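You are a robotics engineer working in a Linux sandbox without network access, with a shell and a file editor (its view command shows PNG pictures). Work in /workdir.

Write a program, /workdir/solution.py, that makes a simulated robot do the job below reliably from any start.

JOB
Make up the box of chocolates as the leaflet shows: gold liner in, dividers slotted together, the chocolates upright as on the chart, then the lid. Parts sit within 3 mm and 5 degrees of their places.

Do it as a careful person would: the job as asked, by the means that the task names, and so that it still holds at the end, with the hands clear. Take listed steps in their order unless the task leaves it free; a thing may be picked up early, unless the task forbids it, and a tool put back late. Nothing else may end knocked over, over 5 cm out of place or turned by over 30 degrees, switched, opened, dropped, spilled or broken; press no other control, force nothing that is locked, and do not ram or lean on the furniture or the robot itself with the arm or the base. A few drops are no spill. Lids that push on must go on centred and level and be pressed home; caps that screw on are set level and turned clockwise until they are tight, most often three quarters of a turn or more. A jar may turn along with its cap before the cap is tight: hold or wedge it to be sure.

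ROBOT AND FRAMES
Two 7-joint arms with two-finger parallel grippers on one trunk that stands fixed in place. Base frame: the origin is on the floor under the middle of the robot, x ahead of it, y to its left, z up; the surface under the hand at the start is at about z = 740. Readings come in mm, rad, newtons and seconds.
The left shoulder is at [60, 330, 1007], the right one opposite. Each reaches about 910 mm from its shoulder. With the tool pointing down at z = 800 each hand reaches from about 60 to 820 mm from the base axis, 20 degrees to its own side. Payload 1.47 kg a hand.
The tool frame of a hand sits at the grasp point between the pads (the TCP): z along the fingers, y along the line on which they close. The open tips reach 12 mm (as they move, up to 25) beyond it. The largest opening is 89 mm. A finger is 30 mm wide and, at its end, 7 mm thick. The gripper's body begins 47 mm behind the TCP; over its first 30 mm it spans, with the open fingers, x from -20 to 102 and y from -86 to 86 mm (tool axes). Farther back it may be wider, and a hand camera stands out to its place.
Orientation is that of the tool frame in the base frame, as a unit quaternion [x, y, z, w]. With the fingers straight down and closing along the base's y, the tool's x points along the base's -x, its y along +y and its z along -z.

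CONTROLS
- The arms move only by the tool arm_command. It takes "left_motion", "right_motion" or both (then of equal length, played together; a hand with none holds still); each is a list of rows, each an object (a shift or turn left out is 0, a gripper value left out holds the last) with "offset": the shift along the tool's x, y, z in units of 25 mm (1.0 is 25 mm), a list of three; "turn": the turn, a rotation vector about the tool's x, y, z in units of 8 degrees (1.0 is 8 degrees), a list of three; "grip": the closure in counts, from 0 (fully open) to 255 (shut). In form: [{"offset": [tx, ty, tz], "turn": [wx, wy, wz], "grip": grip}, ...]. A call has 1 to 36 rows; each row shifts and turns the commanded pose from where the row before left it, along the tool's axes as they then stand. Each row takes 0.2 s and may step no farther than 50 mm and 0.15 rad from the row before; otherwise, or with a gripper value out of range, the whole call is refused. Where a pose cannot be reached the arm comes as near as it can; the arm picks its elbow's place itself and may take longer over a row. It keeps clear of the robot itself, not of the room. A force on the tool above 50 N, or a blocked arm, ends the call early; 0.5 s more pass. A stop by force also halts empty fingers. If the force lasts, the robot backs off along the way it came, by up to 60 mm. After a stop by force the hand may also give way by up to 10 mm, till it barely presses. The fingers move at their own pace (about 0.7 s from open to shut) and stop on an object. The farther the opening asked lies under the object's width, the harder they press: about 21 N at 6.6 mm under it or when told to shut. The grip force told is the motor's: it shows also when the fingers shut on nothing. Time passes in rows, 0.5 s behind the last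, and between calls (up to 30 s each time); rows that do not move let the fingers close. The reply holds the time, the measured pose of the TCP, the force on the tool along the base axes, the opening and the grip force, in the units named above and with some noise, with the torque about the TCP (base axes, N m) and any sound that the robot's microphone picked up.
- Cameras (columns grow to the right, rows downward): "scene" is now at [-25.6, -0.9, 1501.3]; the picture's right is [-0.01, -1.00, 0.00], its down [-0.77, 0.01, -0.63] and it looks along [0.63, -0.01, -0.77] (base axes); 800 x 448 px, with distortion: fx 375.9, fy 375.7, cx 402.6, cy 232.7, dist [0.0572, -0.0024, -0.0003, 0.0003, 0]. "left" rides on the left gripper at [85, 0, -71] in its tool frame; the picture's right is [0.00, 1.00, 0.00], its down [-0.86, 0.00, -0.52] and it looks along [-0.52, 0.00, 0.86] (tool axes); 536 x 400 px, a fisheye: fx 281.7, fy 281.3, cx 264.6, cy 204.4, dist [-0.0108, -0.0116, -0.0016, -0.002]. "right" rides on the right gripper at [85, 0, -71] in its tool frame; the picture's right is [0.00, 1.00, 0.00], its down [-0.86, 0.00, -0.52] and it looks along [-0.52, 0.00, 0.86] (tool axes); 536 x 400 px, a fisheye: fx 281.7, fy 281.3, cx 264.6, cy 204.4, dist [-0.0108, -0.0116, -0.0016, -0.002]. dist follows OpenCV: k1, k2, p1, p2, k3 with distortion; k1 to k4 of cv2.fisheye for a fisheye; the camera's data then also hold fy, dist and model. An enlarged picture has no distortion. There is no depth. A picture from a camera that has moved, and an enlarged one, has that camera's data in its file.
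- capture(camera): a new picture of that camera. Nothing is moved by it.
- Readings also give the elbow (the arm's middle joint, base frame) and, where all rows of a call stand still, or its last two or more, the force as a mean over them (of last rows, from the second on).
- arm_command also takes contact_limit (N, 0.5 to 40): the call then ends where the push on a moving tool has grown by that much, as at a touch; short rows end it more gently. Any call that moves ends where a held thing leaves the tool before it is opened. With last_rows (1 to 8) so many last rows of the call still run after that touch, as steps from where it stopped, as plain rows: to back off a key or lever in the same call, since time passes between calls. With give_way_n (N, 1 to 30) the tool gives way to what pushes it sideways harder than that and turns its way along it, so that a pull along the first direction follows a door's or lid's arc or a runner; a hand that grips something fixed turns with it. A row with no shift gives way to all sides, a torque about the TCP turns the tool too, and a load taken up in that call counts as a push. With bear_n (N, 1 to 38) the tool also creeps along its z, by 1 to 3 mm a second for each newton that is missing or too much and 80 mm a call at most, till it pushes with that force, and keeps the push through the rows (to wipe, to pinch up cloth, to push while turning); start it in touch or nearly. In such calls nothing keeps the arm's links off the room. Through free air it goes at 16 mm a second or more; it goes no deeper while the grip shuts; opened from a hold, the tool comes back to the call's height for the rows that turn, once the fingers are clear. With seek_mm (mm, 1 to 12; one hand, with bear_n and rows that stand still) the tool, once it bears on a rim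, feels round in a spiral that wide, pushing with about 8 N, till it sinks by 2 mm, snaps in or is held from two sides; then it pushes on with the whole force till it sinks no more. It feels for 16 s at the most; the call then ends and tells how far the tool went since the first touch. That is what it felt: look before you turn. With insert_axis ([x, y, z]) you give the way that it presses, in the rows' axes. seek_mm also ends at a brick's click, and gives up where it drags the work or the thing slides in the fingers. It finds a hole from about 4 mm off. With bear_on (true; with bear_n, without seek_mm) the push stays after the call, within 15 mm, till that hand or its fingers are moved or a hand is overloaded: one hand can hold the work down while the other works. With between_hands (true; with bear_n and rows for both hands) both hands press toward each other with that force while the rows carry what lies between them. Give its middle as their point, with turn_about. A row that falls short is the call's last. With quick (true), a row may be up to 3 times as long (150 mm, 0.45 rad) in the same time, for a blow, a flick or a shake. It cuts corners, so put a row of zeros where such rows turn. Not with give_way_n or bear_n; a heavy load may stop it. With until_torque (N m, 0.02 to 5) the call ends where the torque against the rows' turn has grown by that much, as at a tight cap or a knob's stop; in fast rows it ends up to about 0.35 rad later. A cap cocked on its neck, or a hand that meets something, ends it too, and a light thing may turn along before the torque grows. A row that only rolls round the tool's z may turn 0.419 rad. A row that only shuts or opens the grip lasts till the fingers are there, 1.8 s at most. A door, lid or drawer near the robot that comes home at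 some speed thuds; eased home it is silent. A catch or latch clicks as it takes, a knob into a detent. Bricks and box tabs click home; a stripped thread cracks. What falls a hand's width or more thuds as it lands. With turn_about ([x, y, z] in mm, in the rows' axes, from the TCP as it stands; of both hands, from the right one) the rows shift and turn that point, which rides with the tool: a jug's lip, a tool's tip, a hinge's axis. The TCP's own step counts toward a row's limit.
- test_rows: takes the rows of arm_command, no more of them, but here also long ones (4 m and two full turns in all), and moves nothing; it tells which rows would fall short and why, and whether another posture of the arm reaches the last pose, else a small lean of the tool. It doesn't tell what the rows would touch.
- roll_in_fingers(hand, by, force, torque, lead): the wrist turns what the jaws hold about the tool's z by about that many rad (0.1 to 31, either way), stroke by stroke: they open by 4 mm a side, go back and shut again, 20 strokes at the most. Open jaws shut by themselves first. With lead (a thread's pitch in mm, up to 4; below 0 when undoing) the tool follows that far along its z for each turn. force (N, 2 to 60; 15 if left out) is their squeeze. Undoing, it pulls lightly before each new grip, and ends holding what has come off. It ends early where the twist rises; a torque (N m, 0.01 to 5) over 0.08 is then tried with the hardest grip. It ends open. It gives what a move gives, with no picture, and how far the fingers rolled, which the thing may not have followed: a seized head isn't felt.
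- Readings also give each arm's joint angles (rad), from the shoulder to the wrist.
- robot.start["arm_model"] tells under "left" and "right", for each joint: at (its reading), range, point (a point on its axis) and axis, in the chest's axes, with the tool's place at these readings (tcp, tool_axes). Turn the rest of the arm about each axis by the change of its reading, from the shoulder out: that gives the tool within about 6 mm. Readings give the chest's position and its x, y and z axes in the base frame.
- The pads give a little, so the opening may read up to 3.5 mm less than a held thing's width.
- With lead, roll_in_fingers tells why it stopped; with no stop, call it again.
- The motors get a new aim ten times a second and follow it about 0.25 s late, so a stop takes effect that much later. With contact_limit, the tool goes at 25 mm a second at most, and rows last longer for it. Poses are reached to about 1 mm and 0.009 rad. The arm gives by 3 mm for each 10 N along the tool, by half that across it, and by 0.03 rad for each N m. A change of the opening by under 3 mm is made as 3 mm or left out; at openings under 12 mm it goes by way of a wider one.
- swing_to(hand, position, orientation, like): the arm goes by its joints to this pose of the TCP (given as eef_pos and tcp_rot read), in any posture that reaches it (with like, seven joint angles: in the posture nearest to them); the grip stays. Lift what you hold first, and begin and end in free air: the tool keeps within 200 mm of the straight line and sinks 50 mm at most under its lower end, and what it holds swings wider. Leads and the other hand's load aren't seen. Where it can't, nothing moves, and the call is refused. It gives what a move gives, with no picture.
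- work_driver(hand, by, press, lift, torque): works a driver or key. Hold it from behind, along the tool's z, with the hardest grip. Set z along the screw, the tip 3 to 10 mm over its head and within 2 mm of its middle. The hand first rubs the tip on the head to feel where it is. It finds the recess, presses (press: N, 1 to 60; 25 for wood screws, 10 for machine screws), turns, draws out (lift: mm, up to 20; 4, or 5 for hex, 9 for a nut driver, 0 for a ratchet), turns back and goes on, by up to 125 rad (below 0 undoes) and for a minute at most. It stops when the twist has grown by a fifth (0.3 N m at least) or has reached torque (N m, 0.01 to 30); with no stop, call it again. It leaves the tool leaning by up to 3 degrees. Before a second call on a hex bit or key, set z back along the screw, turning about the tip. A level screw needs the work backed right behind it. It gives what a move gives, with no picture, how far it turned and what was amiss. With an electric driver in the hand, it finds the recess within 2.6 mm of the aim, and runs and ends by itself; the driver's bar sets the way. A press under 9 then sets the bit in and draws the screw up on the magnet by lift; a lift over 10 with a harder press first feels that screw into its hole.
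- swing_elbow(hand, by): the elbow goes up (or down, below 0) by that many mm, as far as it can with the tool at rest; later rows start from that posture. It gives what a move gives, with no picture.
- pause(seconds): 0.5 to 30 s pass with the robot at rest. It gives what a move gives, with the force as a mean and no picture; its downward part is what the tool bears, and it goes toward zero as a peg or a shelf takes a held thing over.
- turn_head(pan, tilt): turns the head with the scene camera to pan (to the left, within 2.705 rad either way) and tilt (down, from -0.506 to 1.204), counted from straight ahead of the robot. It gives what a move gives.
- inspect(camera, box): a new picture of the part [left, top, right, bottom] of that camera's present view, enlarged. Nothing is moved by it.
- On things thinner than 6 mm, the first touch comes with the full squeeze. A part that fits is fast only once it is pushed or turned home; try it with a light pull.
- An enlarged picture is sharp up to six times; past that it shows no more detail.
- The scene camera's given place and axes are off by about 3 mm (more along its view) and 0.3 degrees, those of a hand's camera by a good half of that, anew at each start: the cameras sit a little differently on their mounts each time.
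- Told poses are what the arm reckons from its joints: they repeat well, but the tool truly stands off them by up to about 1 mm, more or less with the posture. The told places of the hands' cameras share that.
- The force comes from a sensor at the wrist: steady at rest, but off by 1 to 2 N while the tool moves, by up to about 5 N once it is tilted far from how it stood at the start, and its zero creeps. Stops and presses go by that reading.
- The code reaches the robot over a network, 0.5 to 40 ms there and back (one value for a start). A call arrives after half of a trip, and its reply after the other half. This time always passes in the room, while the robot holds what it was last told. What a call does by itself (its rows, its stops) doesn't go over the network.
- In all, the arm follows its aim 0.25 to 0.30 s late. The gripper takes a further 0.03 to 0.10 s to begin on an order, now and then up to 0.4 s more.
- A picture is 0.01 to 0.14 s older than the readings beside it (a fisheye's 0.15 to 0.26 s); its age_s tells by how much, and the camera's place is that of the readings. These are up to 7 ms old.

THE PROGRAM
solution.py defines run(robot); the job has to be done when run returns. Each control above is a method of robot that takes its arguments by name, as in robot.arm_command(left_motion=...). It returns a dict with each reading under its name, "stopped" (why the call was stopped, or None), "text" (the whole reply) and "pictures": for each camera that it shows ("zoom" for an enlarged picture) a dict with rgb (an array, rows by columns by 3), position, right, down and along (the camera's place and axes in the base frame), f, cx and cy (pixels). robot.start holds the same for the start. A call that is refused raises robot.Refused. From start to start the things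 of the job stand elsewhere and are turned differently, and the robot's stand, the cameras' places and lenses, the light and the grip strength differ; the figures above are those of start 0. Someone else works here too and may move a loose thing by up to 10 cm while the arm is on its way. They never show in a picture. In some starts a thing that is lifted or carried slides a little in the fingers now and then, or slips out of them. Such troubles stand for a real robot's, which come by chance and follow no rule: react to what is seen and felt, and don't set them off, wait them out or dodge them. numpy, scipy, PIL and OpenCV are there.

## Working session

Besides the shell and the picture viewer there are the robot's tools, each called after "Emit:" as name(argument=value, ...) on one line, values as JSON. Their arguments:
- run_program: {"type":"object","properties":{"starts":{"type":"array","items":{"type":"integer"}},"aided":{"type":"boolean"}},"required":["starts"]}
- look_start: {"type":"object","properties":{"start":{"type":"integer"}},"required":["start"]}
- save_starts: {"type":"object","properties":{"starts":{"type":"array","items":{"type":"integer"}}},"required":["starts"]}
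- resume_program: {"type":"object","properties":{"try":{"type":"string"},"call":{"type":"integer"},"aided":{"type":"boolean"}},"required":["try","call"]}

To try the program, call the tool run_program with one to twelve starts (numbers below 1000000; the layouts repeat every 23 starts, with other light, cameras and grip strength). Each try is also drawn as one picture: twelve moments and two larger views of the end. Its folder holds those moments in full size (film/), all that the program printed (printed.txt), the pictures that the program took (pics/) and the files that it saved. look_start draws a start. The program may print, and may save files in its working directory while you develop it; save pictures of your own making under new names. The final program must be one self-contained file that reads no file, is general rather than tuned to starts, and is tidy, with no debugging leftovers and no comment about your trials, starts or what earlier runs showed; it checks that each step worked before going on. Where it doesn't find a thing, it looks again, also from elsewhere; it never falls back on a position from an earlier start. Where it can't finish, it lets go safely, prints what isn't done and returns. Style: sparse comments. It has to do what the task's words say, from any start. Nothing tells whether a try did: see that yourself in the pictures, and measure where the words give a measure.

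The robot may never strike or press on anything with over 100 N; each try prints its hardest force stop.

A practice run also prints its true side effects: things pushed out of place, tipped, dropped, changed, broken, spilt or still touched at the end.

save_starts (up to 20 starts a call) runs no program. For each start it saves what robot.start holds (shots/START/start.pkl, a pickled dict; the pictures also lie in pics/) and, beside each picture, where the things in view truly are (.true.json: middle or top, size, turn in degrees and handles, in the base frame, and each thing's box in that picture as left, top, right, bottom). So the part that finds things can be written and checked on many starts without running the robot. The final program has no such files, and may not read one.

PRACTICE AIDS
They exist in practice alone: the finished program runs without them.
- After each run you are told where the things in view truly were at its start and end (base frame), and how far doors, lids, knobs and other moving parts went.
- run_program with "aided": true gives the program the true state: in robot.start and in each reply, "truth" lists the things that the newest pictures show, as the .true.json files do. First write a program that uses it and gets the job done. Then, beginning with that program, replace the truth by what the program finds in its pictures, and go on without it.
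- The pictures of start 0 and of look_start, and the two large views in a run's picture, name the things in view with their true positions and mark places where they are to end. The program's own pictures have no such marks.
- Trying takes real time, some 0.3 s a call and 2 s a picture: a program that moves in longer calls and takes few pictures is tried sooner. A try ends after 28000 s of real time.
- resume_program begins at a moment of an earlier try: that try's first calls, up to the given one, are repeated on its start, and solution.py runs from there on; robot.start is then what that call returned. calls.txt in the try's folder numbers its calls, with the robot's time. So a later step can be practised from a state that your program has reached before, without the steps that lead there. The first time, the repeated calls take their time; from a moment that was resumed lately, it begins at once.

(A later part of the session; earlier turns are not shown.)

```bash
cd /workdir; cat src/b_sweet.py src/b_table.py
```

```text
# ---------------------------------------------------------------- the pose and kind of a chocolate

# Colours as (log red/green, log green/blue, log brightness beside its surroundings), with their spreads.
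BROWN, CREAM = ((0.27, 0.25, -0.72), (0.11, 0.12, 0.36)), ((0.13, 0.25, 0.15), (0.08, 0.11, 0.3))
DOMES = {'raspberry': (((1.05, 0.03, 0.0), (0.22, 0.14, 0.4)), 0.1), 'white': (CREAM, 0.0),
         'green tea': (((-0.1, 0.75, -0.1), (0.11, 0.17, 0.4)), 0.0), 'dark': (BROWN, 0.3),
         'gold foil': (((0.3, 1.0, 0.0), (0.11, 0.24, 0.5)), 0.05),
         'strawberry': (((0.52, -0.06, 0.1), (0.13, 0.13, 0.35)), 0.2)}
KINDS = list(DOMES)
HEIGHT, RADIUS = 21.0, 13.5
PRE, FAINT, WEDGE, BASE, EPS, RIM, TEX, TEX0 = 1.0, 0.06, 3.0, 0.3, 0.4, 14.0, 2.5, 0.45


def hues(rgb):
    light = np.log(rgb + 12)
    return np.stack([light[..., 0] - light[..., 1], light[..., 1] - light[..., 2], light.max(-1)], -1)


def density(colours, middle, spread):
    return np.exp(-0.5 * (((colours - np.float32(middle)) / np.float32(spread)) ** 2).sum(-1)) / (15.75 * np.prod(spread))


def density_like(colours, samples):
    """How common each colour is among the samples, or among these in shadow."""
    cell = np.array([0.028, 0.028, 0.12])
    counts = np.zeros((72, 72, 32))
    index = np.clip((colours.reshape(-1, 3) + [0.4, 0.5, 2.4]) / cell, 0, np.array(counts.shape) - 1)
    for shade, share in ((0, 0.6), (3, 0.27), (5, 0.13)):
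        at = np.maximum(np.rint(index[samples.ravel()]).astype(int) - [0, 0, shade], 0)
        np.add.at(counts, tuple(at.T), share / max(len(at), 1) / cell.prod())
    return ndimage.map_coordinates(ndimage.gaussian_filter(counts, 1.0), index.T, order=1).reshape(samples.shape)


@functools.cache
def outlines(depth):
    """For each angle (3 degrees apart) between a chocolate's axis and the way to the camera, as complex numbers:
    its whole outline, that of the part in front (dome or cup), and where the second stands apart from the first."""
    circle = np.exp(2j * np.pi * np.arange(40) / 40)
    cup = [(11.5, -10.5), (RIM, 1.1)]
    dome = [(12.85 * np.cos(a), 2.5 + 7.8 * np.sin(a)) for a in np.radians(np.arange(-10, 90, 10))]

    def hull(rings, a):
        r, z = np.array(rings).T[..., None]
        x, y = r * circle.real, r * circle.imag
        p = (x * np.cos(a) + z * np.sin(a) + 1j * y) * depth / (depth + x * np.sin(a) - z * np.cos(a))
        p = p.ravel()[cv2.convexHull(np.float32([p.real.ravel(), p.imag.ravel()]).T.copy(), returnPoints=False)[:, 0]]
        p = np.append(p, p[0])
        way = np.append(0, np.cumsum(abs(np.diff(p))))
        return np.interp(np.linspace(0, way[-1], 48, endpoint=False), way, p)

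    angles = np.radians(np.arange(0, 181, 3))
    whole = np.array([hull(cup + dome, a) for a in angles])
    front = np.array([hull(dome if a < np.pi / 2 else cup, a) for a in angles])
    side = unit_complex(np.roll(whole, -1, 1) - whole)[:, None]
    inside = ((front[:, :, None] - whole[:, None]) * side.conj()).imag.min(2)
    return whole, front, np.clip(inside / 1.5, 0, 1)


def unit_complex(z):
    return z / np.maximum(abs(z), 1e-9)


class Patch:
    """The part of a picture round a chocolate, seen straight on, with its edges and colours."""
    PIXEL, SIZE = 0.4, 140

    def __init__(self, view, centre):
        self.place, self.depth = view.place, np.linalg.norm(centre - view.place)
        along = unit(centre - view.place)
        right = unit(np.cross(view.T[:3, 1], along))
        self.axes = np.stack([right, np.cross(along, right), along], 1)
        grid = (np.arange(self.SIZE) - (self.SIZE - 1) / 2) * self.PIXEL
        points = centre + grid[None, :, None] * right + grid[:, None, None] * self.axes[:, 1]
        uv = view.project(points)
        scale = view.f / self.depth
        rgb = view.sample(uv, cv2.GaussianBlur(view.rgb, (0, 0), max(0.5, 0.2 * scale)))
        seen = view.inside(uv, 0) & ~np.kron(view.hidden(points[1::4, 1::4], 1.0), np.ones((4, 4), bool))
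        colours = hues(rgb)
        around = seen & (abs(np.hypot(grid[:, None], grid) - 23) < 4)
        colours[..., 2] -= np.median(colours[around, 2]) if around.any() else 5.0
        cream = density(colours, *CREAM)
        parts = [density(colours, *BROWN)]
        parts += [density(colours, *colour) * (1 - trim) + cream * trim for colour, trim in DOMES.values()]
        gy, gx = np.gradient(cv2.GaussianBlur(np.log(rgb + 12), (0, 0), PRE), axis=(0, 1))
        steep = (gx * gx + gy * gy).sum(-1)
        weight = seen / (steep + (FAINT * min(1.0, 0.3 * scale + 0.2)) ** 2)
        self.lines = np.float32(np.stack([(gx * gx - gy * gy).sum(-1) * weight, 2 * (gx * gy).sum(-1) * weight, seen], -1))
        odds = np.log((np.stack(parts, -1) + EPS) / (np.minimum(density_like(colours, around), 20)[..., None] + EPS))
        odds[..., 1 + KINDS.index('dark')] += TEX * (np.minimum(steep * weight, 0.8) - TEX0)
        self.sums = np.float32(np.cumsum(odds * seen[..., None], 1) - odds * seen[..., None] / 2) * self.PIXEL
        self.outlines = outlines(round(1.1 ** round(np.log(self.depth) / np.log(1.1))))

    def blur(self, mm):
        self.maps = [cv2.GaussianBlur(self.lines, (0, 0), mm / self.PIXEL) * np.float32([1 + mm, 1 + mm, 1]),
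                     self.sums[..., :4].copy(), self.sums[..., 4:].copy()]

    def trace(self, line):
        """Along a closed line: how well each piece lies on an edge, and the sums of the odds within it."""
        step = (np.roll(line, -1, 1) - np.roll(line, 1, 1)) / 2
        uv = np.float32(np.stack([line.real, line.imag], -1) / self.PIXEL + (self.SIZE - 1) / 2)
        lines, *sums = [cv2.remap(m, uv, None, cv2.INTER_LINEAR, borderMode=cv2.BORDER_REPLICATE) for m in self.maps]
        across = -step ** 2 / abs(step)
        on = across.real * lines[..., 0] + across.imag * lines[..., 1] - BASE * abs(step) * lines[..., 2]
        return on, np.einsum('ij,ijk->ik', step.imag, np.concatenate(sums, -1))

    def score(self, centres, axes):
        """For each pose: how well it lies on the edges, and how well the colours suit each kind."""
        c, a = (centres - self.place) @ self.axes, axes @ self.axes
        facing = -(a * unit(c)).sum(1)
        a = a + facing[:, None] * unit(c)
        index = np.rint(np.degrees(np.arccos(np.clip(facing, -1, 1))) / 3).astype(int)
        turn, middle = [(v * self.depth / c[:, 2])[:, None] for v in (unit_complex(a[:, 0] + 1j * a[:, 1]), c[:, 0] + 1j * c[:, 1])]
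        whole, front, apart = (table[index] for table in self.outlines)
        (outer, whole), (inner, front) = self.trace(middle + turn * whole), self.trace(middle + turn * front)
        colour = np.where(index[:, None] < 30, front[:, 1:] + (whole - front)[:, :1], front[:, :1] + (whole - front)[:, 1:])
        return (outer.sum(1) + (inner * apart).sum(1)) / 90, colour / 600


class Chocolate(Thing):
    def __init__(self, centre, axis=Z, kind=None, quality=0.0):
        super().__init__(SWEET, pose(centre, unit(np.cross(Z, axis) + 1e-9 * X) * angle(Z, axis)), 'chocolate')
        self.kind, self.quality = kind, quality


def fit_chocolate(views, centre, spread, axis=None, lean=0.2, count=700):
    """Fits a chocolate near centre (spread: mm along x, y, z); with no axis given it may lie any way."""
    patches = [Patch(view, centre) for view in views]
    spread = np.array(spread, float)
    centres = centre + RANDOM.normal(size=(2 * count, 3)) * spread
    if axis is None:
        axes = unit(RANDOM.normal(size=centres.shape) + 3 * Z * (RANDOM.random((2 * count, 1)) < 0.3))
    else:
        axes = unit(axis + lean * RANDOM.normal(size=centres.shape))
    for blur, keep in ((1.5, 60), (1.1, 40), (0.8, 25), (0.5, 15), (0.35, 10), (0.3, 6), (0.3, 1)):
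        for patch in patches:
            patch.blur(blur)
        edge, colour = (np.mean(v, 0) for v in zip(*[patch.score(centres, axes) for patch in patches]))
        value = WEDGE * edge + colour.max(1)
        prior = 0.02 * (((centres - centre) / spread) ** 2).sum(1)
        if axis is not None:
            prior += 0.04 * (1 - axes @ axis) / lean ** 2
        best = np.argsort(prior - value)[:keep]
        if keep > 1:
            parents = np.concatenate([best, RANDOM.choice(best, count)])
            noise = RANDOM.normal(size=(2, len(parents), 3)) * RANDOM.random((len(parents), 1)) * blur
            noise[:, :keep] = 0
            centres = centres[parents] + noise[0] * np.minimum(spread, [1.5, 1.5, 2.5])
            axes = unit(axes[parents] + noise[1] * min(lean, 0.25) * 1.5)
    i = best[0]
    second, first = np.sort(colour[i])[-2:]
    found = Chocolate(centres[i], axes[i], KINDS[colour[i].argmax()] if first - second > 0.15 else None, value[i])
    found.edge, found.colour = edge[i], colour[i]
    return found


# ---------------------------------------------------------------- the table, seen from the head

def band(value, lo, hi, soft=0.06):
    return np.clip(np.minimum(value - lo, hi - value) / soft + 0.5, 0, 1)


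def match(image, pattern, reach, yaws):
    """Where and at what yaw a pattern (a function of its own x and y) lies best on a map."""
    image = cv2.resize(np.float32(image), None, fx=0.5, fy=0.5, interpolation=cv2.INTER_AREA)
    u, v = np.mgrid[-reach:reach + 1:4, -reach:reach + 1:4]
    best = (-np.inf,)
    for yaw in yaws:
        kernel = np.float32(pattern(u * np.cos(yaw) + v * np.sin(yaw), v * np.cos(yaw) - u * np.sin(yaw)))
        response = cv2.filter2D(image, -1, kernel / np.maximum(kernel, 0).sum(), borderType=cv2.BORDER_CONSTANT)
        i, j = np.unravel_index(response.argmax(), response.shape)
        best = max(best, (response[i, j], i, j, yaw))
    return MAP[2 * best[1], 2 * best[2]] + [1, 1, 0], best[3], best[0]


def oblong(length, width, border):
    def pattern(x, y):
        beyond = np.maximum(abs(x) - length / 2, abs(y) - width / 2)
        return np.where(beyond < 0, 1.0, -1.5 * (beyond < border))
    return pattern


def ribboned(x, y):
    return np.where(np.minimum(abs(x), abs(y)) < 4.5, -5.0, 1.0) * (abs(x) < 88) * (abs(y) < 66)


def barred(x, y):
    return np.cos(y * np.pi / 15) * (abs(x) < 60) * (abs(y) < 53) - 0.3 * (abs(abs(y) - 60) < 6) * (abs(x) < 60)


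def smooth(image, mm):
    return cv2.GaussianBlur(np.float32(image), (0, 0), mm / CELL)


class Survey:
    """A map of the table made from enlarged pictures of the head's camera."""

    def __init__(self, views):
        self.views, self.eye = views, views[0].place
        self.rgb, best = np.zeros(MAP.shape, np.float32), np.zeros(MAP.shape[:2])
        for view in views:
            uv = view.project(MAP)
            margin = np.minimum(uv, view.size - 1 - uv).min(-1)
            rgb, shared = view.sample(uv, cv2.GaussianBlur(view.rgb, (0, 0), 1.0)), (margin > 0) & (best > 0)
            if shared.sum() > 100:
                rgb *= np.median((self.rgb[shared] + 1) / (rgb[shared] + 1), 0)
            self.rgb[margin > best], best = rgb[margin > best], np.maximum(best, margin)
        self.colours = hues(self.rgb)
        self.colours -= np.median(self.colours[(best > 0) & (abs(self.colours[..., :2]).max(-1) < 0.25)], 0)
        self.red, self.yellow, self.light = np.moveaxis(self.colours, -1, 0)
        self.grey = band(self.red, -0.17, 0.11) * band(self.yellow, -0.25, 0.19)
        self.open = best > 12

    def seen_at(self, point, z):
        """The place of something at height z that shows at this point of the map."""
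        return self.eye + (point - self.eye) * (z - self.eye[2]) / (point[2] - self.eye[2])

    def covered(self, things, grow=0.0):
        mask = np.zeros(MAP[::2, ::2].shape[:2], bool)
        for thing in things:
            outline = apply(thing.pose, corners(thing.shape.lo - grow, thing.shape.hi + grow))
            outline = self.eye + (outline - self.eye) * (MAP[0, 0, 2] - self.eye[2]) / (outline[:, 2:] - self.eye[2])
            outline = np.int32(np.rint((outline[:, 1::-1] - MAP[0, 0, 1::-1]) / CELL / 2))
            mask |= cv2.fillConvexPoly(np.zeros(mask.shape, np.uint8), cv2.convexHull(outline), 1) > 0
        return mask.repeat(2, 0).repeat(2, 1)

    def find_board(self):
        wood = band(self.red, 0.09, 0.36) * band(self.yellow, 0.17, 0.55)
        point, yaw, score = match(wood - self.grey, oblong(344, 860, 24), 520, np.radians(np.arange(-9, 10, 1.5)))
        if score < 0.5:
            raise Trouble("the wooden board doesn't show")
        T = pose(self.seen_at(point, TABLE + 6) - 6 * Z, yaw * Z)
        return fit(self.views, BOARD, T, [4, 4, 4, 0.005, 0.005, 0.01])[0]

    def furnish(self, board):
        """Adds the board, the chart on it and the leaflet that leans behind it."""
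        self.board, self.leaflet = Thing(BOARD, board), Thing(LEAFLET, board @ pose(184 * X, 0.58 * Y))
        self.ground = np.maximum(self.board.top(), TABLE)
        paper = self.grey * ndimage.binary_erosion(self.covered([self.board]), iterations=4)
        point, yaw, score = match(paper, oblong(*(CHART.hi - CHART.lo)[:2], 10), 128, np.radians(np.arange(0, 180, 3)))
        if score > 0.3:
            self.ground = np.maximum(self.ground, Thing(CHART, pose(self.seen_at(point, TABLE + 10), yaw * Z)).top())
        self.dev = score, point, yaw
        self.open &= ~self.covered([Thing(LEAFLET, self.leaflet.pose @ pose(35 * Z))])

    def clutter(self, things):
        """A map of heights for all that is neither bare table nor one of the things."""
        other = (smooth(self.grey, 2) < 0.5) & ~self.covered([self.board, self.leaflet], 8) & ~self.covered(things, 8)
        other = ndimage.grey_opening(ndimage.grey_closing(other | ~self.open & ~self.covered([self.leaflet]), 9), 5)
        depth = CELL * ndimage.distance_transform_edt(other)
        return np.maximum.reduce([self.ground, self.leaflet.top(), other * (TABLE + np.minimum(10 + 1.5 * depth, 45))])

    def rests(self, shape, point, yaw):
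        """The poses in which a flat-bottomed thing may lie there; over an edge it may tip or not."""
        spots = np.stack(np.meshgrid(*[np.linspace(shape.lo[i], shape.hi[i], 25) for i in (0, 1)], 0), -1).reshape(-1, 3)
        ground, planes = self.ground[cells(apply(pose(point, yaw * Z), spots))], []
        for weight in (0 * X, 25 * X, -25 * X, 25 * Y, -25 * Y):
            plane = optimize.linprog(weight + Z, -(spots + Z), -ground, bounds=(None, None)).x
            if all(abs(plane - other)[:2].max() > 0.02 for other in planes):
                planes.append(plane)
        return [pose([*point[:2], c], yaw * Z) @ pose(turn=[b, -a, 0]) for a, b, c in planes]

    def find(self, shape):
        """The pose of the box, the liner or the lid; None if it doesn't show."""
        if shape is LINER:
            image = band(self.yellow, 0.6, 2, 0.12) * band(self.red, 0.08, 0.55)
        else:
            image = band(self.red, 0.72, 2, 0.2)
        if shape is BOX:
            image = ndimage.grey_opening(image, 9) - 2 * (ndimage.grey_closing(image, 17) - image)
        size = shape.hi - shape.lo
        pattern = ribboned if shape is LID else oblong(size[0] + 4, size[1] + 4, 12)
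        point, yaw, score = match(image * self.open, pattern, 132, np.radians(np.arange(0, 180, 3)))
        fits, rise = [], 20 if shape is LID else size[2] / 2
        for T in self.rests(shape, self.seen_at(point, TABLE + 6 + rise), yaw):
            T[:2, 3] = self.seen_at(point, T[2, 3] + rise)[:2]
            fits.append(fit(self.views, shape, T, [4, 4, 0.5, 0.006, 0.006, 0.04]))
        T, quality = max(fits, key=lambda result: result[1])
        return T if score > 0.35 and quality > 0.5 else None

    def find_rack(self):
        """The pose of the rack, by the middle one of its three pink dividers; the white ones lie along its y."""
        pink = band(self.red, 0.33, 0.85, 0.1) * band(self.yellow, -0.4, 0.12, 0.1)
        point, yaw, score = match(pink * self.open, barred, 92, np.radians(np.arange(0, 180, 3)))
        line = np.outer(np.arange(-78, 79, 2), X) + 60 * Y
        T = min((pose(point, turn * Z) for turn in (yaw, yaw + np.pi)), key=lambda T: self.yellow[cells(apply(T, line))].mean())
        T[:3, 3] = self.seen_at(point, self.ground[cells(point)] + 17) - 12 * Z
        return T if score > 0.4 else None

    def blobs(self, things):
        """Places where a patch of a chocolate's colour and size has a dark cup on its near side."""
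        coarse = np.uint8(np.clip(self.light[::2, ::2] * 70 + 128, 0, 255))
        light = self.light - (cv2.medianBlur(coarse, 15).repeat(2, 0).repeat(2, 1) - 128.0) / 70
        dark = np.clip(-2 * light - 0.4, 0, 1) * band(self.red, -0.1, 0.6, 0.2)
        cup = smooth(dark, 3)[cells(MAP + 17 * unit((self.eye - MAP) * [1, 1, 0]))]
        cup *= self.open & ~self.covered(things, 1)
        found, places = [], []
        for kind, ((middle, spread), _) in DOMES.items():
            like = np.exp(-0.5 * (((self.colours[..., :2] + 0.05 - middle[:2]) / np.add(spread[:2], 0.08)) ** 2).sum(-1))
            like = smooth(like * (dark if kind == 'dark' else band(light, -0.05 if kind == 'white' else -0.6, 2, 0.4)), 6)
            value = cup * (like - (0.3 if kind == 'white' else 0.7) * smooth(like, 17))
            peaks = (value == ndimage.maximum_filter(value, 11)) & (value > 0.03)
            found += sorted(zip(value[peaks], map(tuple, MAP[peaks])), reverse=True)[:20]
        for _, point in sorted(found, reverse=True):
            if all(np.linalg.norm(point - other) > 9 for other in places):
                places.append(np.array(point))
        return places

    def find_chocolates(self, things, least=2.9):
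        fits, found = [], []
        for point in self.blobs(things):
            centre = self.seen_at(point, self.ground[cells(point)] + 14) - 3.5 * Z
            view = max(self.views, key=lambda v: np.minimum(v.project(centre), v.size - v.project(centre)).min())
            fits.append(fit_chocolate([view], centre, [3, 3, 0.5], Z, 0.15, 200))
        for sweet in sorted(fits, key=lambda sweet: -sweet.quality):
            if sweet.quality > least and all(np.linalg.norm(sweet.place - other.place) > 21 for other in found):
                found.append(Chocolate(sweet.place, Z, sweet.kind, sweet.quality))
        return found
```

```bash
cd /workdir; cat src/c_arm.py src/d_grasp.py src/e_place.py
```

```text
# ---------------------------------------------------------------- arms

def tool_down(p, yaw):
    """Fingers straight down, with the tool's x (the camera's side) along that heading."""
    return pose(p, (yaw + np.pi) * Z) @ DOWN


def row(shift=(0, 0, 0), turn=(0, 0, 0)):
    return {'offset': (np.asarray(shift) / 25).tolist(), 'turn': (np.degrees(turn) / 8).tolist()}


class Arm:
    def __init__(self, robot, side):
        start = robot.start
        self.robot, self.side, self.sign = robot, side, 1 if side == 'left' else -1
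        self.shoulder = (np.array(start['chest position'])
                         + np.array(start['arm_model'][side]['point'][0]) @ np.array(start['chest axes']))
        self.camera = start['pictures'][side]
        self.read(start)
        self.mount, self.fix = inv(self.tool) @ camera_pose(self.camera), np.eye(4)
        self.home = self.join(np.array([300, 520 * self.sign, 1000, 0, 0, 0, 0]))
        self.load, self.hold, self.width = None, np.eye(4), 0.0

    def read(self, reply):
        self.tool = pose(reply[self.side + '_eef_pos'], Rotation.from_quat(reply[self.side + '_tcp_rot']).as_matrix())
        self.opening = reply[self.side + '_gripper_width']
        self.squeeze = reply[self.side + '_finger_force']
        self.force = np.array(reply[self.side + '_contact_force'])
        self.wrist = self.sign * reply[self.side + '_joint angles'][6]

    def bulk(self):
        """Points all over the hand and its load, in the tool's frame."""
        load = [apply(self.hold, skin(self.load.shape.blocks, 7.0))] if self.load else []
        return np.vstack([hand_points(round(self.opening))] + load)

    def outward(self, p):
        return np.arctan2(p[1] - self.shoulder[1], p[0] - self.shoulder[0])

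    def stretch(self, T):
        """Distance from shoulder to wrist that a tool pose needs; the arm is straight at 649 mm."""
        d = T[:3, 3] - 247 * T[:3, 2] - self.shoulder
        along = d @ T[:3, 2]
        return np.hypot(along, np.linalg.norm(d - along * T[:3, 2]) - 76)

    def split(self, T):
        """Place, lean and twist of a tool pose. The twist is 0 with the camera outward and can't pass +-pi."""
        lean = unit(np.cross(-Z, T[:3, 2])) * angle(-Z, T[:3, 2])
        twist = yaw_of(pose(turn=-lean) @ T) - self.outward(T[:3, 3])
        return np.concatenate([T[:3, 3], lean, [(twist + np.pi) % (2 * np.pi) - np.pi]])

    def join(self, v):
        return turned(tool_down(v[:3], self.outward(v) + v[6]), v[3:6], v[:3])

    def reaches(self, T):
        return 260 < self.stretch(T) < 636 and abs(self.split(T)[6]) < 2.8

    def path(self, start, goal, twist, step):
        """Poses from start to goal, a row apart, that keep the wrist within its range."""
        a, b = self.split(start), self.split(goal)
        a[6] += 2 * np.pi * round((twist - a[6]) / (2 * np.pi))
        distance, turn = gap(start, goal)
        spin = rotvec(inv(start) @ goal)

        def at(share):
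            T = self.join(a + (b - a) * share)
            return pose(T[:3, 3], (start @ pose(turn=spin * share))[:3, :3]) if turn < 0.5 and distance < 150 else T

        shares = np.linspace(0, 1, 21)
        poses = [at(share) for share in shares]
        rows = np.cumsum([0] + [max(np.divide(gap(A, B), (step, 0.125))) + 1e-6 for A, B in zip(poses, poses[1:])])
        return [at(share) for share in np.interp(np.linspace(0, rows[-1], int(rows[-1]) + 2)[1:], rows, shares)]

    def rows(self, goals, step):
        poses, twist = [self.tool], self.wrist
        for goal in goals:
            if max(np.divide(gap(poses[-1], goal), (0.1, 0.001))) > 1:
                poses += self.path(poses[-1], goal, twist, step) + [goal]
                twist = self.split(goal)[6]
        changes = [inv(A) @ B for A, B in zip(poses, poses[1:])]
        return [row(change[:3, 3], rotvec(change)) for change in changes]

    def play(self, rows, **limits):
        """Runs the rows; returns why they were stopped, if they were."""
        for i in range(0, len(rows), 36):
            reply = self.robot.arm_command(**{self.side + '_motion': rows[i:i + 36]}, **limits)
            self.read(reply)
            if self.load:
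                self.load.pose = self.tool @ self.hold
                if abs(self.opening - self.width) > min(2.0, 0.6 * self.width):
                    raise Trouble(f'the {self.load.name} slipped in the fingers')
            if reply['stopped']:
                return reply['stopped']
        return None

    def go(self, *goals, **limits):
        stopped = self.play(self.rows(goals, 30.0 if self.load else 42.0) + [row()], **limits)
        if stopped:
            raise Trouble(f'the {self.side} arm was stopped: {stopped}')

    def trim(self, goal, near=0.6, level=0.007, tries=12):
        """Makes up a small error. A move ends up to half a step (1 mm, half a degree) off along each
        axis, by chance; so the axes that are still off are moved aside and back till they come right."""
        limits = np.broadcast_to(near, 3).tolist() + np.broadcast_to(level, 3).tolist()
        for count in range(tries):
            miss = np.concatenate([goal[:3, 3] - self.tool[:3, 3], rotvec(goal @ inv(self.tool))])
            off = abs(miss) > limits
            if not off.any():
                return True
            aside = off * np.array([1.7, 1.7, 1.7, 0.014, 0.014, 0.014]) * (abs(miss) < 2 * np.array([1, 1, 1, 0.009, 0.009, 0.009]))
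            steps = np.array([aside, off * miss * (0.5 if count else 1) - aside]).reshape(2, 2, 3) @ self.tool[:3, :3]
            if self.play([row(*steps[0]), row(), row(*steps[1]), row()]):
                break
        return False

    def feel(self, way, far, force=2.5, step=2.0):
        """Moves along way till it touches; returns whether it did."""
        count = max(1, int(np.ceil(far / step)))
        return self.play([row(way @ self.tool[:3, :3] * far / count)] * count, contact_limit=force) is not None

    def grip(self, opening):
        self.play([{'grip': int(np.clip(round((89.3 - opening) / 0.352), 0, 255))}, row()])

    def calibrate(self):
        """Finds how the camera really sits, from the outline of the finger tips."""
        shifts = []
        for opening in (89, 30):
            self.grip(opening)
            shape = finger_tips(self.opening)
            views = self.look(apply(self.tool, corners(shape.lo + [-4, -4, 18], shape.hi + 4)))
            for view in views:
                view.tool = None
            seen, quality = fit(views, shape, self.tool, [1.8, 1.8, 1.8, 3e-4, 3e-4, 3e-4])
            if quality > 0.7:
                shifts.append((self.tool[:3, 3] - seen[:3, 3]) @ views[0].T[:3, :3])
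        if shifts:
            self.fix = self.fix @ pose(np.mean(shifts, 0))

    def look(self, points):
        """Enlarged pictures of these points from where the hand is."""
        uv = lens(self.camera, apply(inv(self.tool @ self.mount), points))
        centre = np.array([self.camera['cx'], self.camera['cy']])
        first, last = np.maximum(centre - [235, 190], 0), np.minimum(centre + [235, 175], self.camera['rgb'].shape[1::-1])
        lo = np.clip(uv.min(0), first, last - 20)
        hi = np.clip(uv.max(0), lo + 20, last)
        us, vs = [np.linspace(a, b, int((b - a) / 300) + 2).astype(int).tolist() for a, b in zip(lo, hi)]
        views = []
        for left, right in zip(us, us[1:]):
            for top, bottom in zip(vs, vs[1:]):
                picture = self.robot.inspect(camera=self.side, box=[left, top, right, bottom])['pictures']['zoom']
                self.tool = camera_pose(picture) @ inv(self.mount)
                views.append(View(picture, self.fix, self.tool, self.opening))
        return views


# ---------------------------------------------------------------- ways to take hold

class Grasp:
    """A tool pose, how wide to open for it, the width to be felt there and the opening to ask for."""

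    def __init__(self, tool, opening, width, asked, cost):
        self.tool, self.opening, self.width, self.asked, self.cost = tool, opening, width, asked, cost
        self.arm = self.turn = None


def pinch(point, along, pitch, width, low, aside=None):
    """The tool pose that grips at point with its pads along a level direction, its fingers pitched toward that
    direction and the lowest corner of their tips `low` mm under the point."""
    aside = np.clip(20 * pitch, -8, 8) if aside is None else aside
    depth = (low - 15 * abs(np.sin(pitch)) + aside * np.sin(pitch)) / np.cos(pitch)
    upright = pose(point, np.stack([along, np.cross(along, Z), -Z], 1))
    return upright @ pose(turn=pitch * Y) @ pose([aside, 0, depth - tip_reach(width)])


def wall_grasps(tray):
    width = 2.8 if tray.shape is BOX else 1.8
    a, b, top = tray.shape.hi - [width / 2, width / 2, 0]
    spots = [((x, s * b, top), X) for s in (-1, 1) for x in (0, -30, 30, -60, 60)]
    spots += [((s * a, y, top), Y) for s in (-1, 1) for y in (0, -43, 43)]
    for point, along in spots:
        lever = 0.03 * abs(point @ along) + 0.02 * abs(point @ (X + Y - along))
        for pitch in (0, 0.15, 0.3, 0.45, 0.6):
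            for side in (-1, 1):
                tool = tray.pose @ pinch(point, side * along, pitch, width, 7.5 + 2 * pitch)
                yield Grasp(tool, 14, width, 0, lever + 3 * pitch)


def edge_grasps(divider):
    for side in (-1, 1):
        for pitch in (0, 0.15, 0.3):
            yield Grasp(divider.pose @ pinch(18 * Z, side * X, pitch, 2, 7.5), 13, 2.0, 0, 10 * pitch)


def bow_grasps(lid):
    for along, opening, width, asked, cost in ((X, 34, 17.7, 10, 0.0), (Y, 80, 57.0, 53, 1.0)):
        for pitch in (0, 0.1, 0.2, 0.3, 0.4, 0.5, 0.6):
            for side in (-1, 1):
                tool = lid.pose @ pinch(31 * Z, side * along, pitch, width, 7.5, 12 * pitch)
                yield Grasp(tool, opening, width, asked, cost + 3 * pitch)


def sweet_grasps(sweet, level):
    """Straight down and high on the cup, for the box; else any way that brings it nearer and more upright."""
    axis = sweet.pose[:3, 2]
    rim = sweet.place + 1.3 * axis
    low = rim[2] - sweet.place[2] + 8.0
    if sweet.tilt < 0.8:
        for yaw in np.arange(24) * np.pi / 12:
            crooked = 3 * abs(np.cross(heading(yaw), Z) @ axis)
            if level:
                yield Grasp(pinch(rim, heading(yaw), 0, 26, 3.5), 40, 26.5, 23.5, -10)
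            for pitch in np.arange(0, 1.15, 0.14):
                grasp = Grasp(pinch(rim, heading(yaw), pitch, 26, low), 42, 26.5, 23, crooked + 2 * pitch)
                grasp.turn = 0.0
                yield grasp
        return
    pitches = np.arange(-0.5, 1.15, 0.2)
    for yaw in np.arange(0, 2 * np.pi, np.pi / (12 if sweet.tilt > 2.8 else 1)) + np.arctan2(axis[1], axis[0]):
        lean = np.arctan2(axis @ heading(yaw), axis[2])
        for first in pitches:
            for last in pitches:
                left = abs((lean - last + first + np.pi) % (2 * np.pi) - np.pi)
                aside = np.clip(10 * first, -4, 7)
                grasp = Grasp(pinch(rim, heading(yaw), first, 26, low, aside), 42, 26.5, 22,
                              4 * max(left, 0.15) + 0.5 * (abs(first) + abs(last)))
                grasp.turn = last - first
                yield grasp


# ---------------------------------------------------------------- finding, fetching and carrying things

def lifted(T, level):
    return shifted(T, max(level - T[2, 3], 0) * Z)


def room(heights, points):
    return (points[:, 2] - heights[cells(points)]).min()


class Workplace:
    """Keeps track of what lies where, and moves the arms among it."""

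    def __init__(self, robot):
        self.robot = robot
        self.arms = [Arm(robot, side) for side in HANDS]
        self.box, self.liner = Thing(BOX, None, 'box'), Thing(LINER, None, 'liner')
        self.lid, self.rack = Thing(LID, None, 'lid'), Thing(RACK, None, 'rack')
        self.dividers = [Thing(shape, None, name + ' divider') for shape, name in 2 * [(LONG, 'long')] + 3 * [(SHORT, 'short')]]
        self.sweets, self.packed = [], {}
        self.head, self.head_fix = None, np.eye(4)
        self.survey, self.board, self.fixed = None, None, np.full(MAP.shape[:2], TABLE + 100)

    @property
    def things(self):
        parts = [self.box, self.liner, self.lid, self.rack] + self.dividers + self.sweets
        return [thing for thing in dict.fromkeys(parts + list(self.packed)) if thing.pose is not None]

    @property
    def base(self):
        """The part that the next one goes into."""
        return self.liner if self.liner in self.packed else self.box

    def move_base(self, T):
        change = T @ inv(self.base.pose)
        for thing in [self.box, *self.packed]:
            thing.pose = change @ thing.pose

    def heights(self, margin, without=()):
        held = [arm.load for arm in self.arms]
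        tops = [thing.top() for thing in self.things if thing not in held and thing not in without]
        return ndimage.maximum_filter(np.maximum.reduce([self.fixed] + tops), 2 * round(margin / CELL) + 1)

    def travel(self, arm, goal, clear=12.0):
        """Up as far as is needed, across and down; the other arm makes way."""
        for other in self.arms:
            if other is not arm and gap(goal, arm.home)[0] > 1:
                self.park(other)
        heights, points = self.heights(12), arm.bulk()
        level = min(arm.tool[2, 3], goal[2, 3])
        while True:
            start, end = lifted(arm.tool, level), lifted(goal, level)
            lack = clear - min(room(heights, apply(T, points)) for T in [start] + arm.path(start, end, arm.wrist, 12))
            if lack <= 0 or level > 1080:
                return arm.go(start, end, goal)
            level += lack + 1

    def park(self, arm):
        if gap(arm.tool, arm.home)[0] > 10:
            self.travel(arm, arm.home, 30.0)

    def behold(self, arm, points, far, yaw=None):
        """Pictures of these points from about that far beyond the TCP."""
        middle, heights = (points.min(0) + points.max(0)) / 2, self.heights(12)
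        yaw = arm.outward(middle) if yaw is None else yaw
        ways = [(pitch, turn) for pitch in np.arange(0, 1.1, 0.15) for turn in np.arange(-np.pi, np.pi, np.pi / 8)]
        for pitch, turn in sorted(ways, key=lambda way: 4 * way[0] + abs(way[1])):
            T = tool_down(middle, yaw + turn) @ pose(turn=pitch * Y) @ pose([-28, 0, -far])
            if arm.reaches(T) and room(heights, apply(T, arm.bulk())) > 12:
                self.travel(arm, T)
                return arm.look(points)
        raise Trouble('there is no place to look from')

    def head_look(self, points):
        uv = lens(self.head, apply(inv(self.head_fix @ camera_pose(self.head)), points))
        last = np.array(self.head['rgb'].shape[1::-1]) - 1
        box = np.concatenate([np.clip(uv.min(0), 0, last - 10), np.clip(uv.max(0), 10, last)])
        view = View(self.robot.inspect(camera='scene', box=box.astype(int).tolist())['pictures']['zoom'])
        view.move(self.head_fix)
        return view

    def overview(self):
        for arm in self.arms:
            self.park(arm)
        return [self.head_look(corners((x0, y0, TABLE), (x1, y1, TABLE + 30)))
                for x0, x1 in ((270, 640), (600, 1040)) for y0, y1 in ((170, 590), (-190, 230), (-550, -130))]

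    def begin(self):
        """Brings the three cameras into agreement, by the fingers and by two corners of the board."""
        for arm in self.arms:
            arm.calibrate()
        self.robot.turn_head(pan=0.03, tilt=0.9)
        self.head = self.robot.capture(camera='scene')['pictures']['scene']
        views = self.overview()
        rough = Survey(views).find_board()
        board = pose([*rough[:2, 3], TABLE], yaw_of(rough) * Z)
        close = [view for arm in self.arms for view in self.behold(
            arm, apply(board, corners((-200, 300 * arm.sign, 0), (-40, 460 * arm.sign, 8))), 170)]
        exact, quality = fit(close, BOARD, board, [5, 5, 0.3, 0.001, 0.001, 0.008])
        self.board = exact if quality > 0.5 else board
        self.head_fix = self.board @ inv(rough)
        for view in views:
            view.move(self.head_fix)
        self.look_round(views)

    def look_round(self, views=None):
        """Finds all the parts anew."""
        survey = self.survey = Survey(views or self.overview())
        survey.furnish(self.board)
        T = survey.find(LID if self.lid in self.packed else self.base.shape)
        if T is not None and self.packed:
            seen = self.lid if self.lid in self.packed else self.liner
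            T = min((T, T @ HALF_TURN), key=lambda T: gap(T, seen.pose)[1])
            self.move_base(T @ inv(seen.pose) @ self.base.pose)
        elif T is not None:
            self.box.pose = T
        for thing in (self.liner, self.lid):
            if thing not in self.packed:
                thing.pose = survey.find(thing.shape)
        if self.rack.pose is None:
            self.rack.pose = survey.find_rack()
            for divider, slot in zip(self.dividers, (2, 3, -1, 0, 1)):
                divider.pose = None if self.rack.pose is None else self.rack.pose @ pose(30 * slot * Y)
        self.sweets = []
        self.sweets = survey.find_chocolates(self.things)
        self.fixed = survey.clutter(self.things)

    def covers(self, thing):
        """The things near one that may hide some of it."""
        held = [arm.load for arm in self.arms]
        return [(other.shape, other.pose, 2.0 if other in held else 0.3) for other in self.things
                if other is not thing and np.linalg.norm(other.place - thing.place) < 170]

    def is_level(self, thing):
        """Whether the ground under a thing is even."""
        ground = self.survey.ground[cells(apply(thing.pose, skin([(thing.shape.lo - 3, thing.shape.hi + 3)], 5.0)))]
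        return np.ptp(ground) < 1

    def locate(self, thing, views, unsure):
        """Fits a loose thing to a hand's pictures, starting within about `unsure` mm of it."""
        level = self.is_level(thing)
        if thing.shape is SWEET:
            found = fit_chocolate(views, thing.place, [unsure, unsure, 0.7 if level else 2.5])
            if found.quality < 2.7:
                raise Trouble('a chocolate is not where it was')
            if level and found.tilt < 0.5:
                found.place[2] = self.survey.ground[cells(found.place)] + HEIGHT / 2
                found = fit_chocolate(views, found.place, [1, 1, 0.05], Z, 0.01)
            thing.pose, thing.kind = found.pose, found.kind
            return
        if thing in self.dividers:
            spread = [unsure, unsure, 0.4, 0.02, 0.003, 0.006 * unsure]
        else:
            spread = [unsure, unsure] + ([0.4, 0.003, 0.003] if level else [1.5, 0.02, 0.02]) + [0.01 * unsure]
        T, quality = fit(views, thing.shape, thing.pose, spread, self.covers(thing))
        if quality < 0.55:
            raise Trouble(f'the {thing.name} is not where it was')
        thing.pose = T

    def choose(self, thing, arms=None):
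        """The best grasp that an arm reaches with room to spare."""
        if thing.shape is SWEET:
            grasps = sweet_grasps(thing, self.is_level(thing) and thing.tilt < 0.1)
        else:
            grasps = {BOX: wall_grasps, LINER: wall_grasps, LID: bow_grasps}.get(thing.shape, edge_grasps)(thing)
        options = []
        for grasp in grasps:
            for arm in arms or self.arms:
                stretch = max(arm.stretch(grasp.tool), arm.stretch(shifted(grasp.tool, 45 * Z)))
                if stretch < 632 and arm.reaches(grasp.tool):
                    cost = grasp.cost + 0.3 * abs(arm.split(grasp.tool)[6]) + stretch / 400 + max(stretch - 610, 0) / 40
                    options.append((cost - 0.4 * (gap(arm.tool, grasp.tool)[0] < 200), len(options), arm, grasp))
        tight, wide = self.heights(2, [thing]), self.heights(8, [thing])
        best = (np.inf, None, None)
        for cost, _, arm, grasp in sorted(options):
            if cost > best[0]:
                break
            points = apply(grasp.tool, hand_points(grasp.opening))
            cost += 1.5 * (room(wide, points) < 0.5)
            if cost < best[0] and room(tight, points) > 0.5:
                best = (cost, arm, grasp)
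        if best[1] is None:
            raise Trouble(f'no hand can take the {thing.name}')
        best[2].arm = best[1]
        return best[2]

    def pick(self, thing):
        """Looks at a thing, takes it and lifts it; returns the grasp."""
        grasp, views, unsure = self.choose(thing), [], 3.0
        if thing.shape is not SWEET:
            views = self.behold(grasp.arm, thing.outline(14), 70 if thing in self.dividers else 120, yaw_of(grasp.tool))
            self.locate(thing, views, unsure)
            grasp, unsure = self.choose(thing, [grasp.arm]), 1.0
        for _ in range(4):
            arm, above = grasp.arm, shifted(grasp.tool, 45 * Z)
            arm.grip(grasp.opening)
            self.travel(arm, above)
            latest = arm.look(thing.outline(16 if thing.shape is SWEET else 6))
            self.locate(thing, latest, unsure)
            if views:
                self.locate(thing, views + latest, 1.0)
            grasp, views, unsure = self.choose(thing), latest, 1.5
            distance, turn = gap(shifted(grasp.tool, 45 * Z), above)
            if grasp.arm is arm and distance < 8 and turn < 0.3:
                break
        arm = grasp.arm
        arm.grip(grasp.opening)
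        self.travel(arm, shifted(grasp.tool, 25 * Z), 0.0)
        arm.trim(shifted(grasp.tool, 25 * Z), 0.7)
        if arm.feel(-Z, arm.tool[2, 3] - grasp.tool[2, 3], 5.0) and arm.tool[2, 3] - grasp.tool[2, 3] > 2.5:
            raise Trouble(f'the fingers met something at the {thing.name}')
        arm.grip(grasp.asked)
        if arm.opening < max(0.5 * grasp.width, grasp.asked + 1) or arm.opening > 1.1 * grasp.width + 1.5:
            raise Trouble(f'the {thing.name} is not in the fingers')
        miss = inv(arm.tool) @ grasp.tool
        arm.hold = pose(miss[:3, 3] * [1, 0, 1], rotvec(miss) * Y) @ inv(grasp.tool) @ thing.pose
        arm.load, arm.width = thing, arm.opening
        arm.go(shifted(arm.tool, 20 * Z))
        return grasp

    def let_go(self, arm):
        thing, arm.load = arm.load, None
        arm.grip(max(arm.opening + 7, 13))
        arm.go(shifted(arm.tool, 40 * Z))
        return thing

    def see_load(self, arm, views):
        """Finds how the load sits in the fingers; it may have slid."""
        thing = arm.load
        if thing.shape is SWEET:
            found = fit_chocolate(views, thing.place, [2, 2, 1.2], thing.pose[:3, 2], 0.06)
            T, quality = found.pose, found.quality / 4
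        else:
            covers = self.covers(thing)
            thin = thing in self.dividers
            tight = [1.0, 0.3, 0.3, 0.003, 0.003, 0.003] if thin else [0.8, 0.8, 0.4, 0.004, 0.004, 0.005]
            wide = [3, 0.4, 1.5, 0.004, 0.03, 0.004] if thin else [2.5, 2.5, 2, 0.03, 0.03, 0.02]
            (T, quality), slid = [fit(views, thing.shape, thing.pose, spread, covers) for spread in (tight, wide)]
            if slid[1] > quality + 0.08:
                T, quality = slid
        if quality < 0.45:
            raise Trouble(f"the {thing.name} doesn't show in the fingers")
        thing.pose, arm.hold = T, inv(arm.tool) @ T

    def see_base(self, views, unsure=1.0):
        base = self.base
        tilt = [0.3, 0.002, 0.002] if self.is_level(self.box) else [1.0, 0.01, 0.01]
        T, quality = fit(views, base.shape, base.pose, [unsure, unsure, *tilt, 0.01 * unsure], self.covers(base))
        if quality < 0.55:
            raise Trouble('the box is not where it was')
        self.move_base(T)

    def free_spots(self, size, without):
        """Points of the map with even, empty ground that far round them (x, y)."""
        heights, window = self.heights(0, [without]), (np.array(size) // CELL * 2 + 1).astype(int)
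        even = ndimage.maximum_filter(heights, window) - ndimage.minimum_filter(self.survey.ground, window) < 0.5
        spots = np.dstack([MAP[..., :2], self.survey.ground])[::3, ::3][even[::3, ::3]]
        return spots, np.max([np.linalg.norm((spots - arm.shoulder)[:, :2], axis=1) for arm in self.arms], 0)
```

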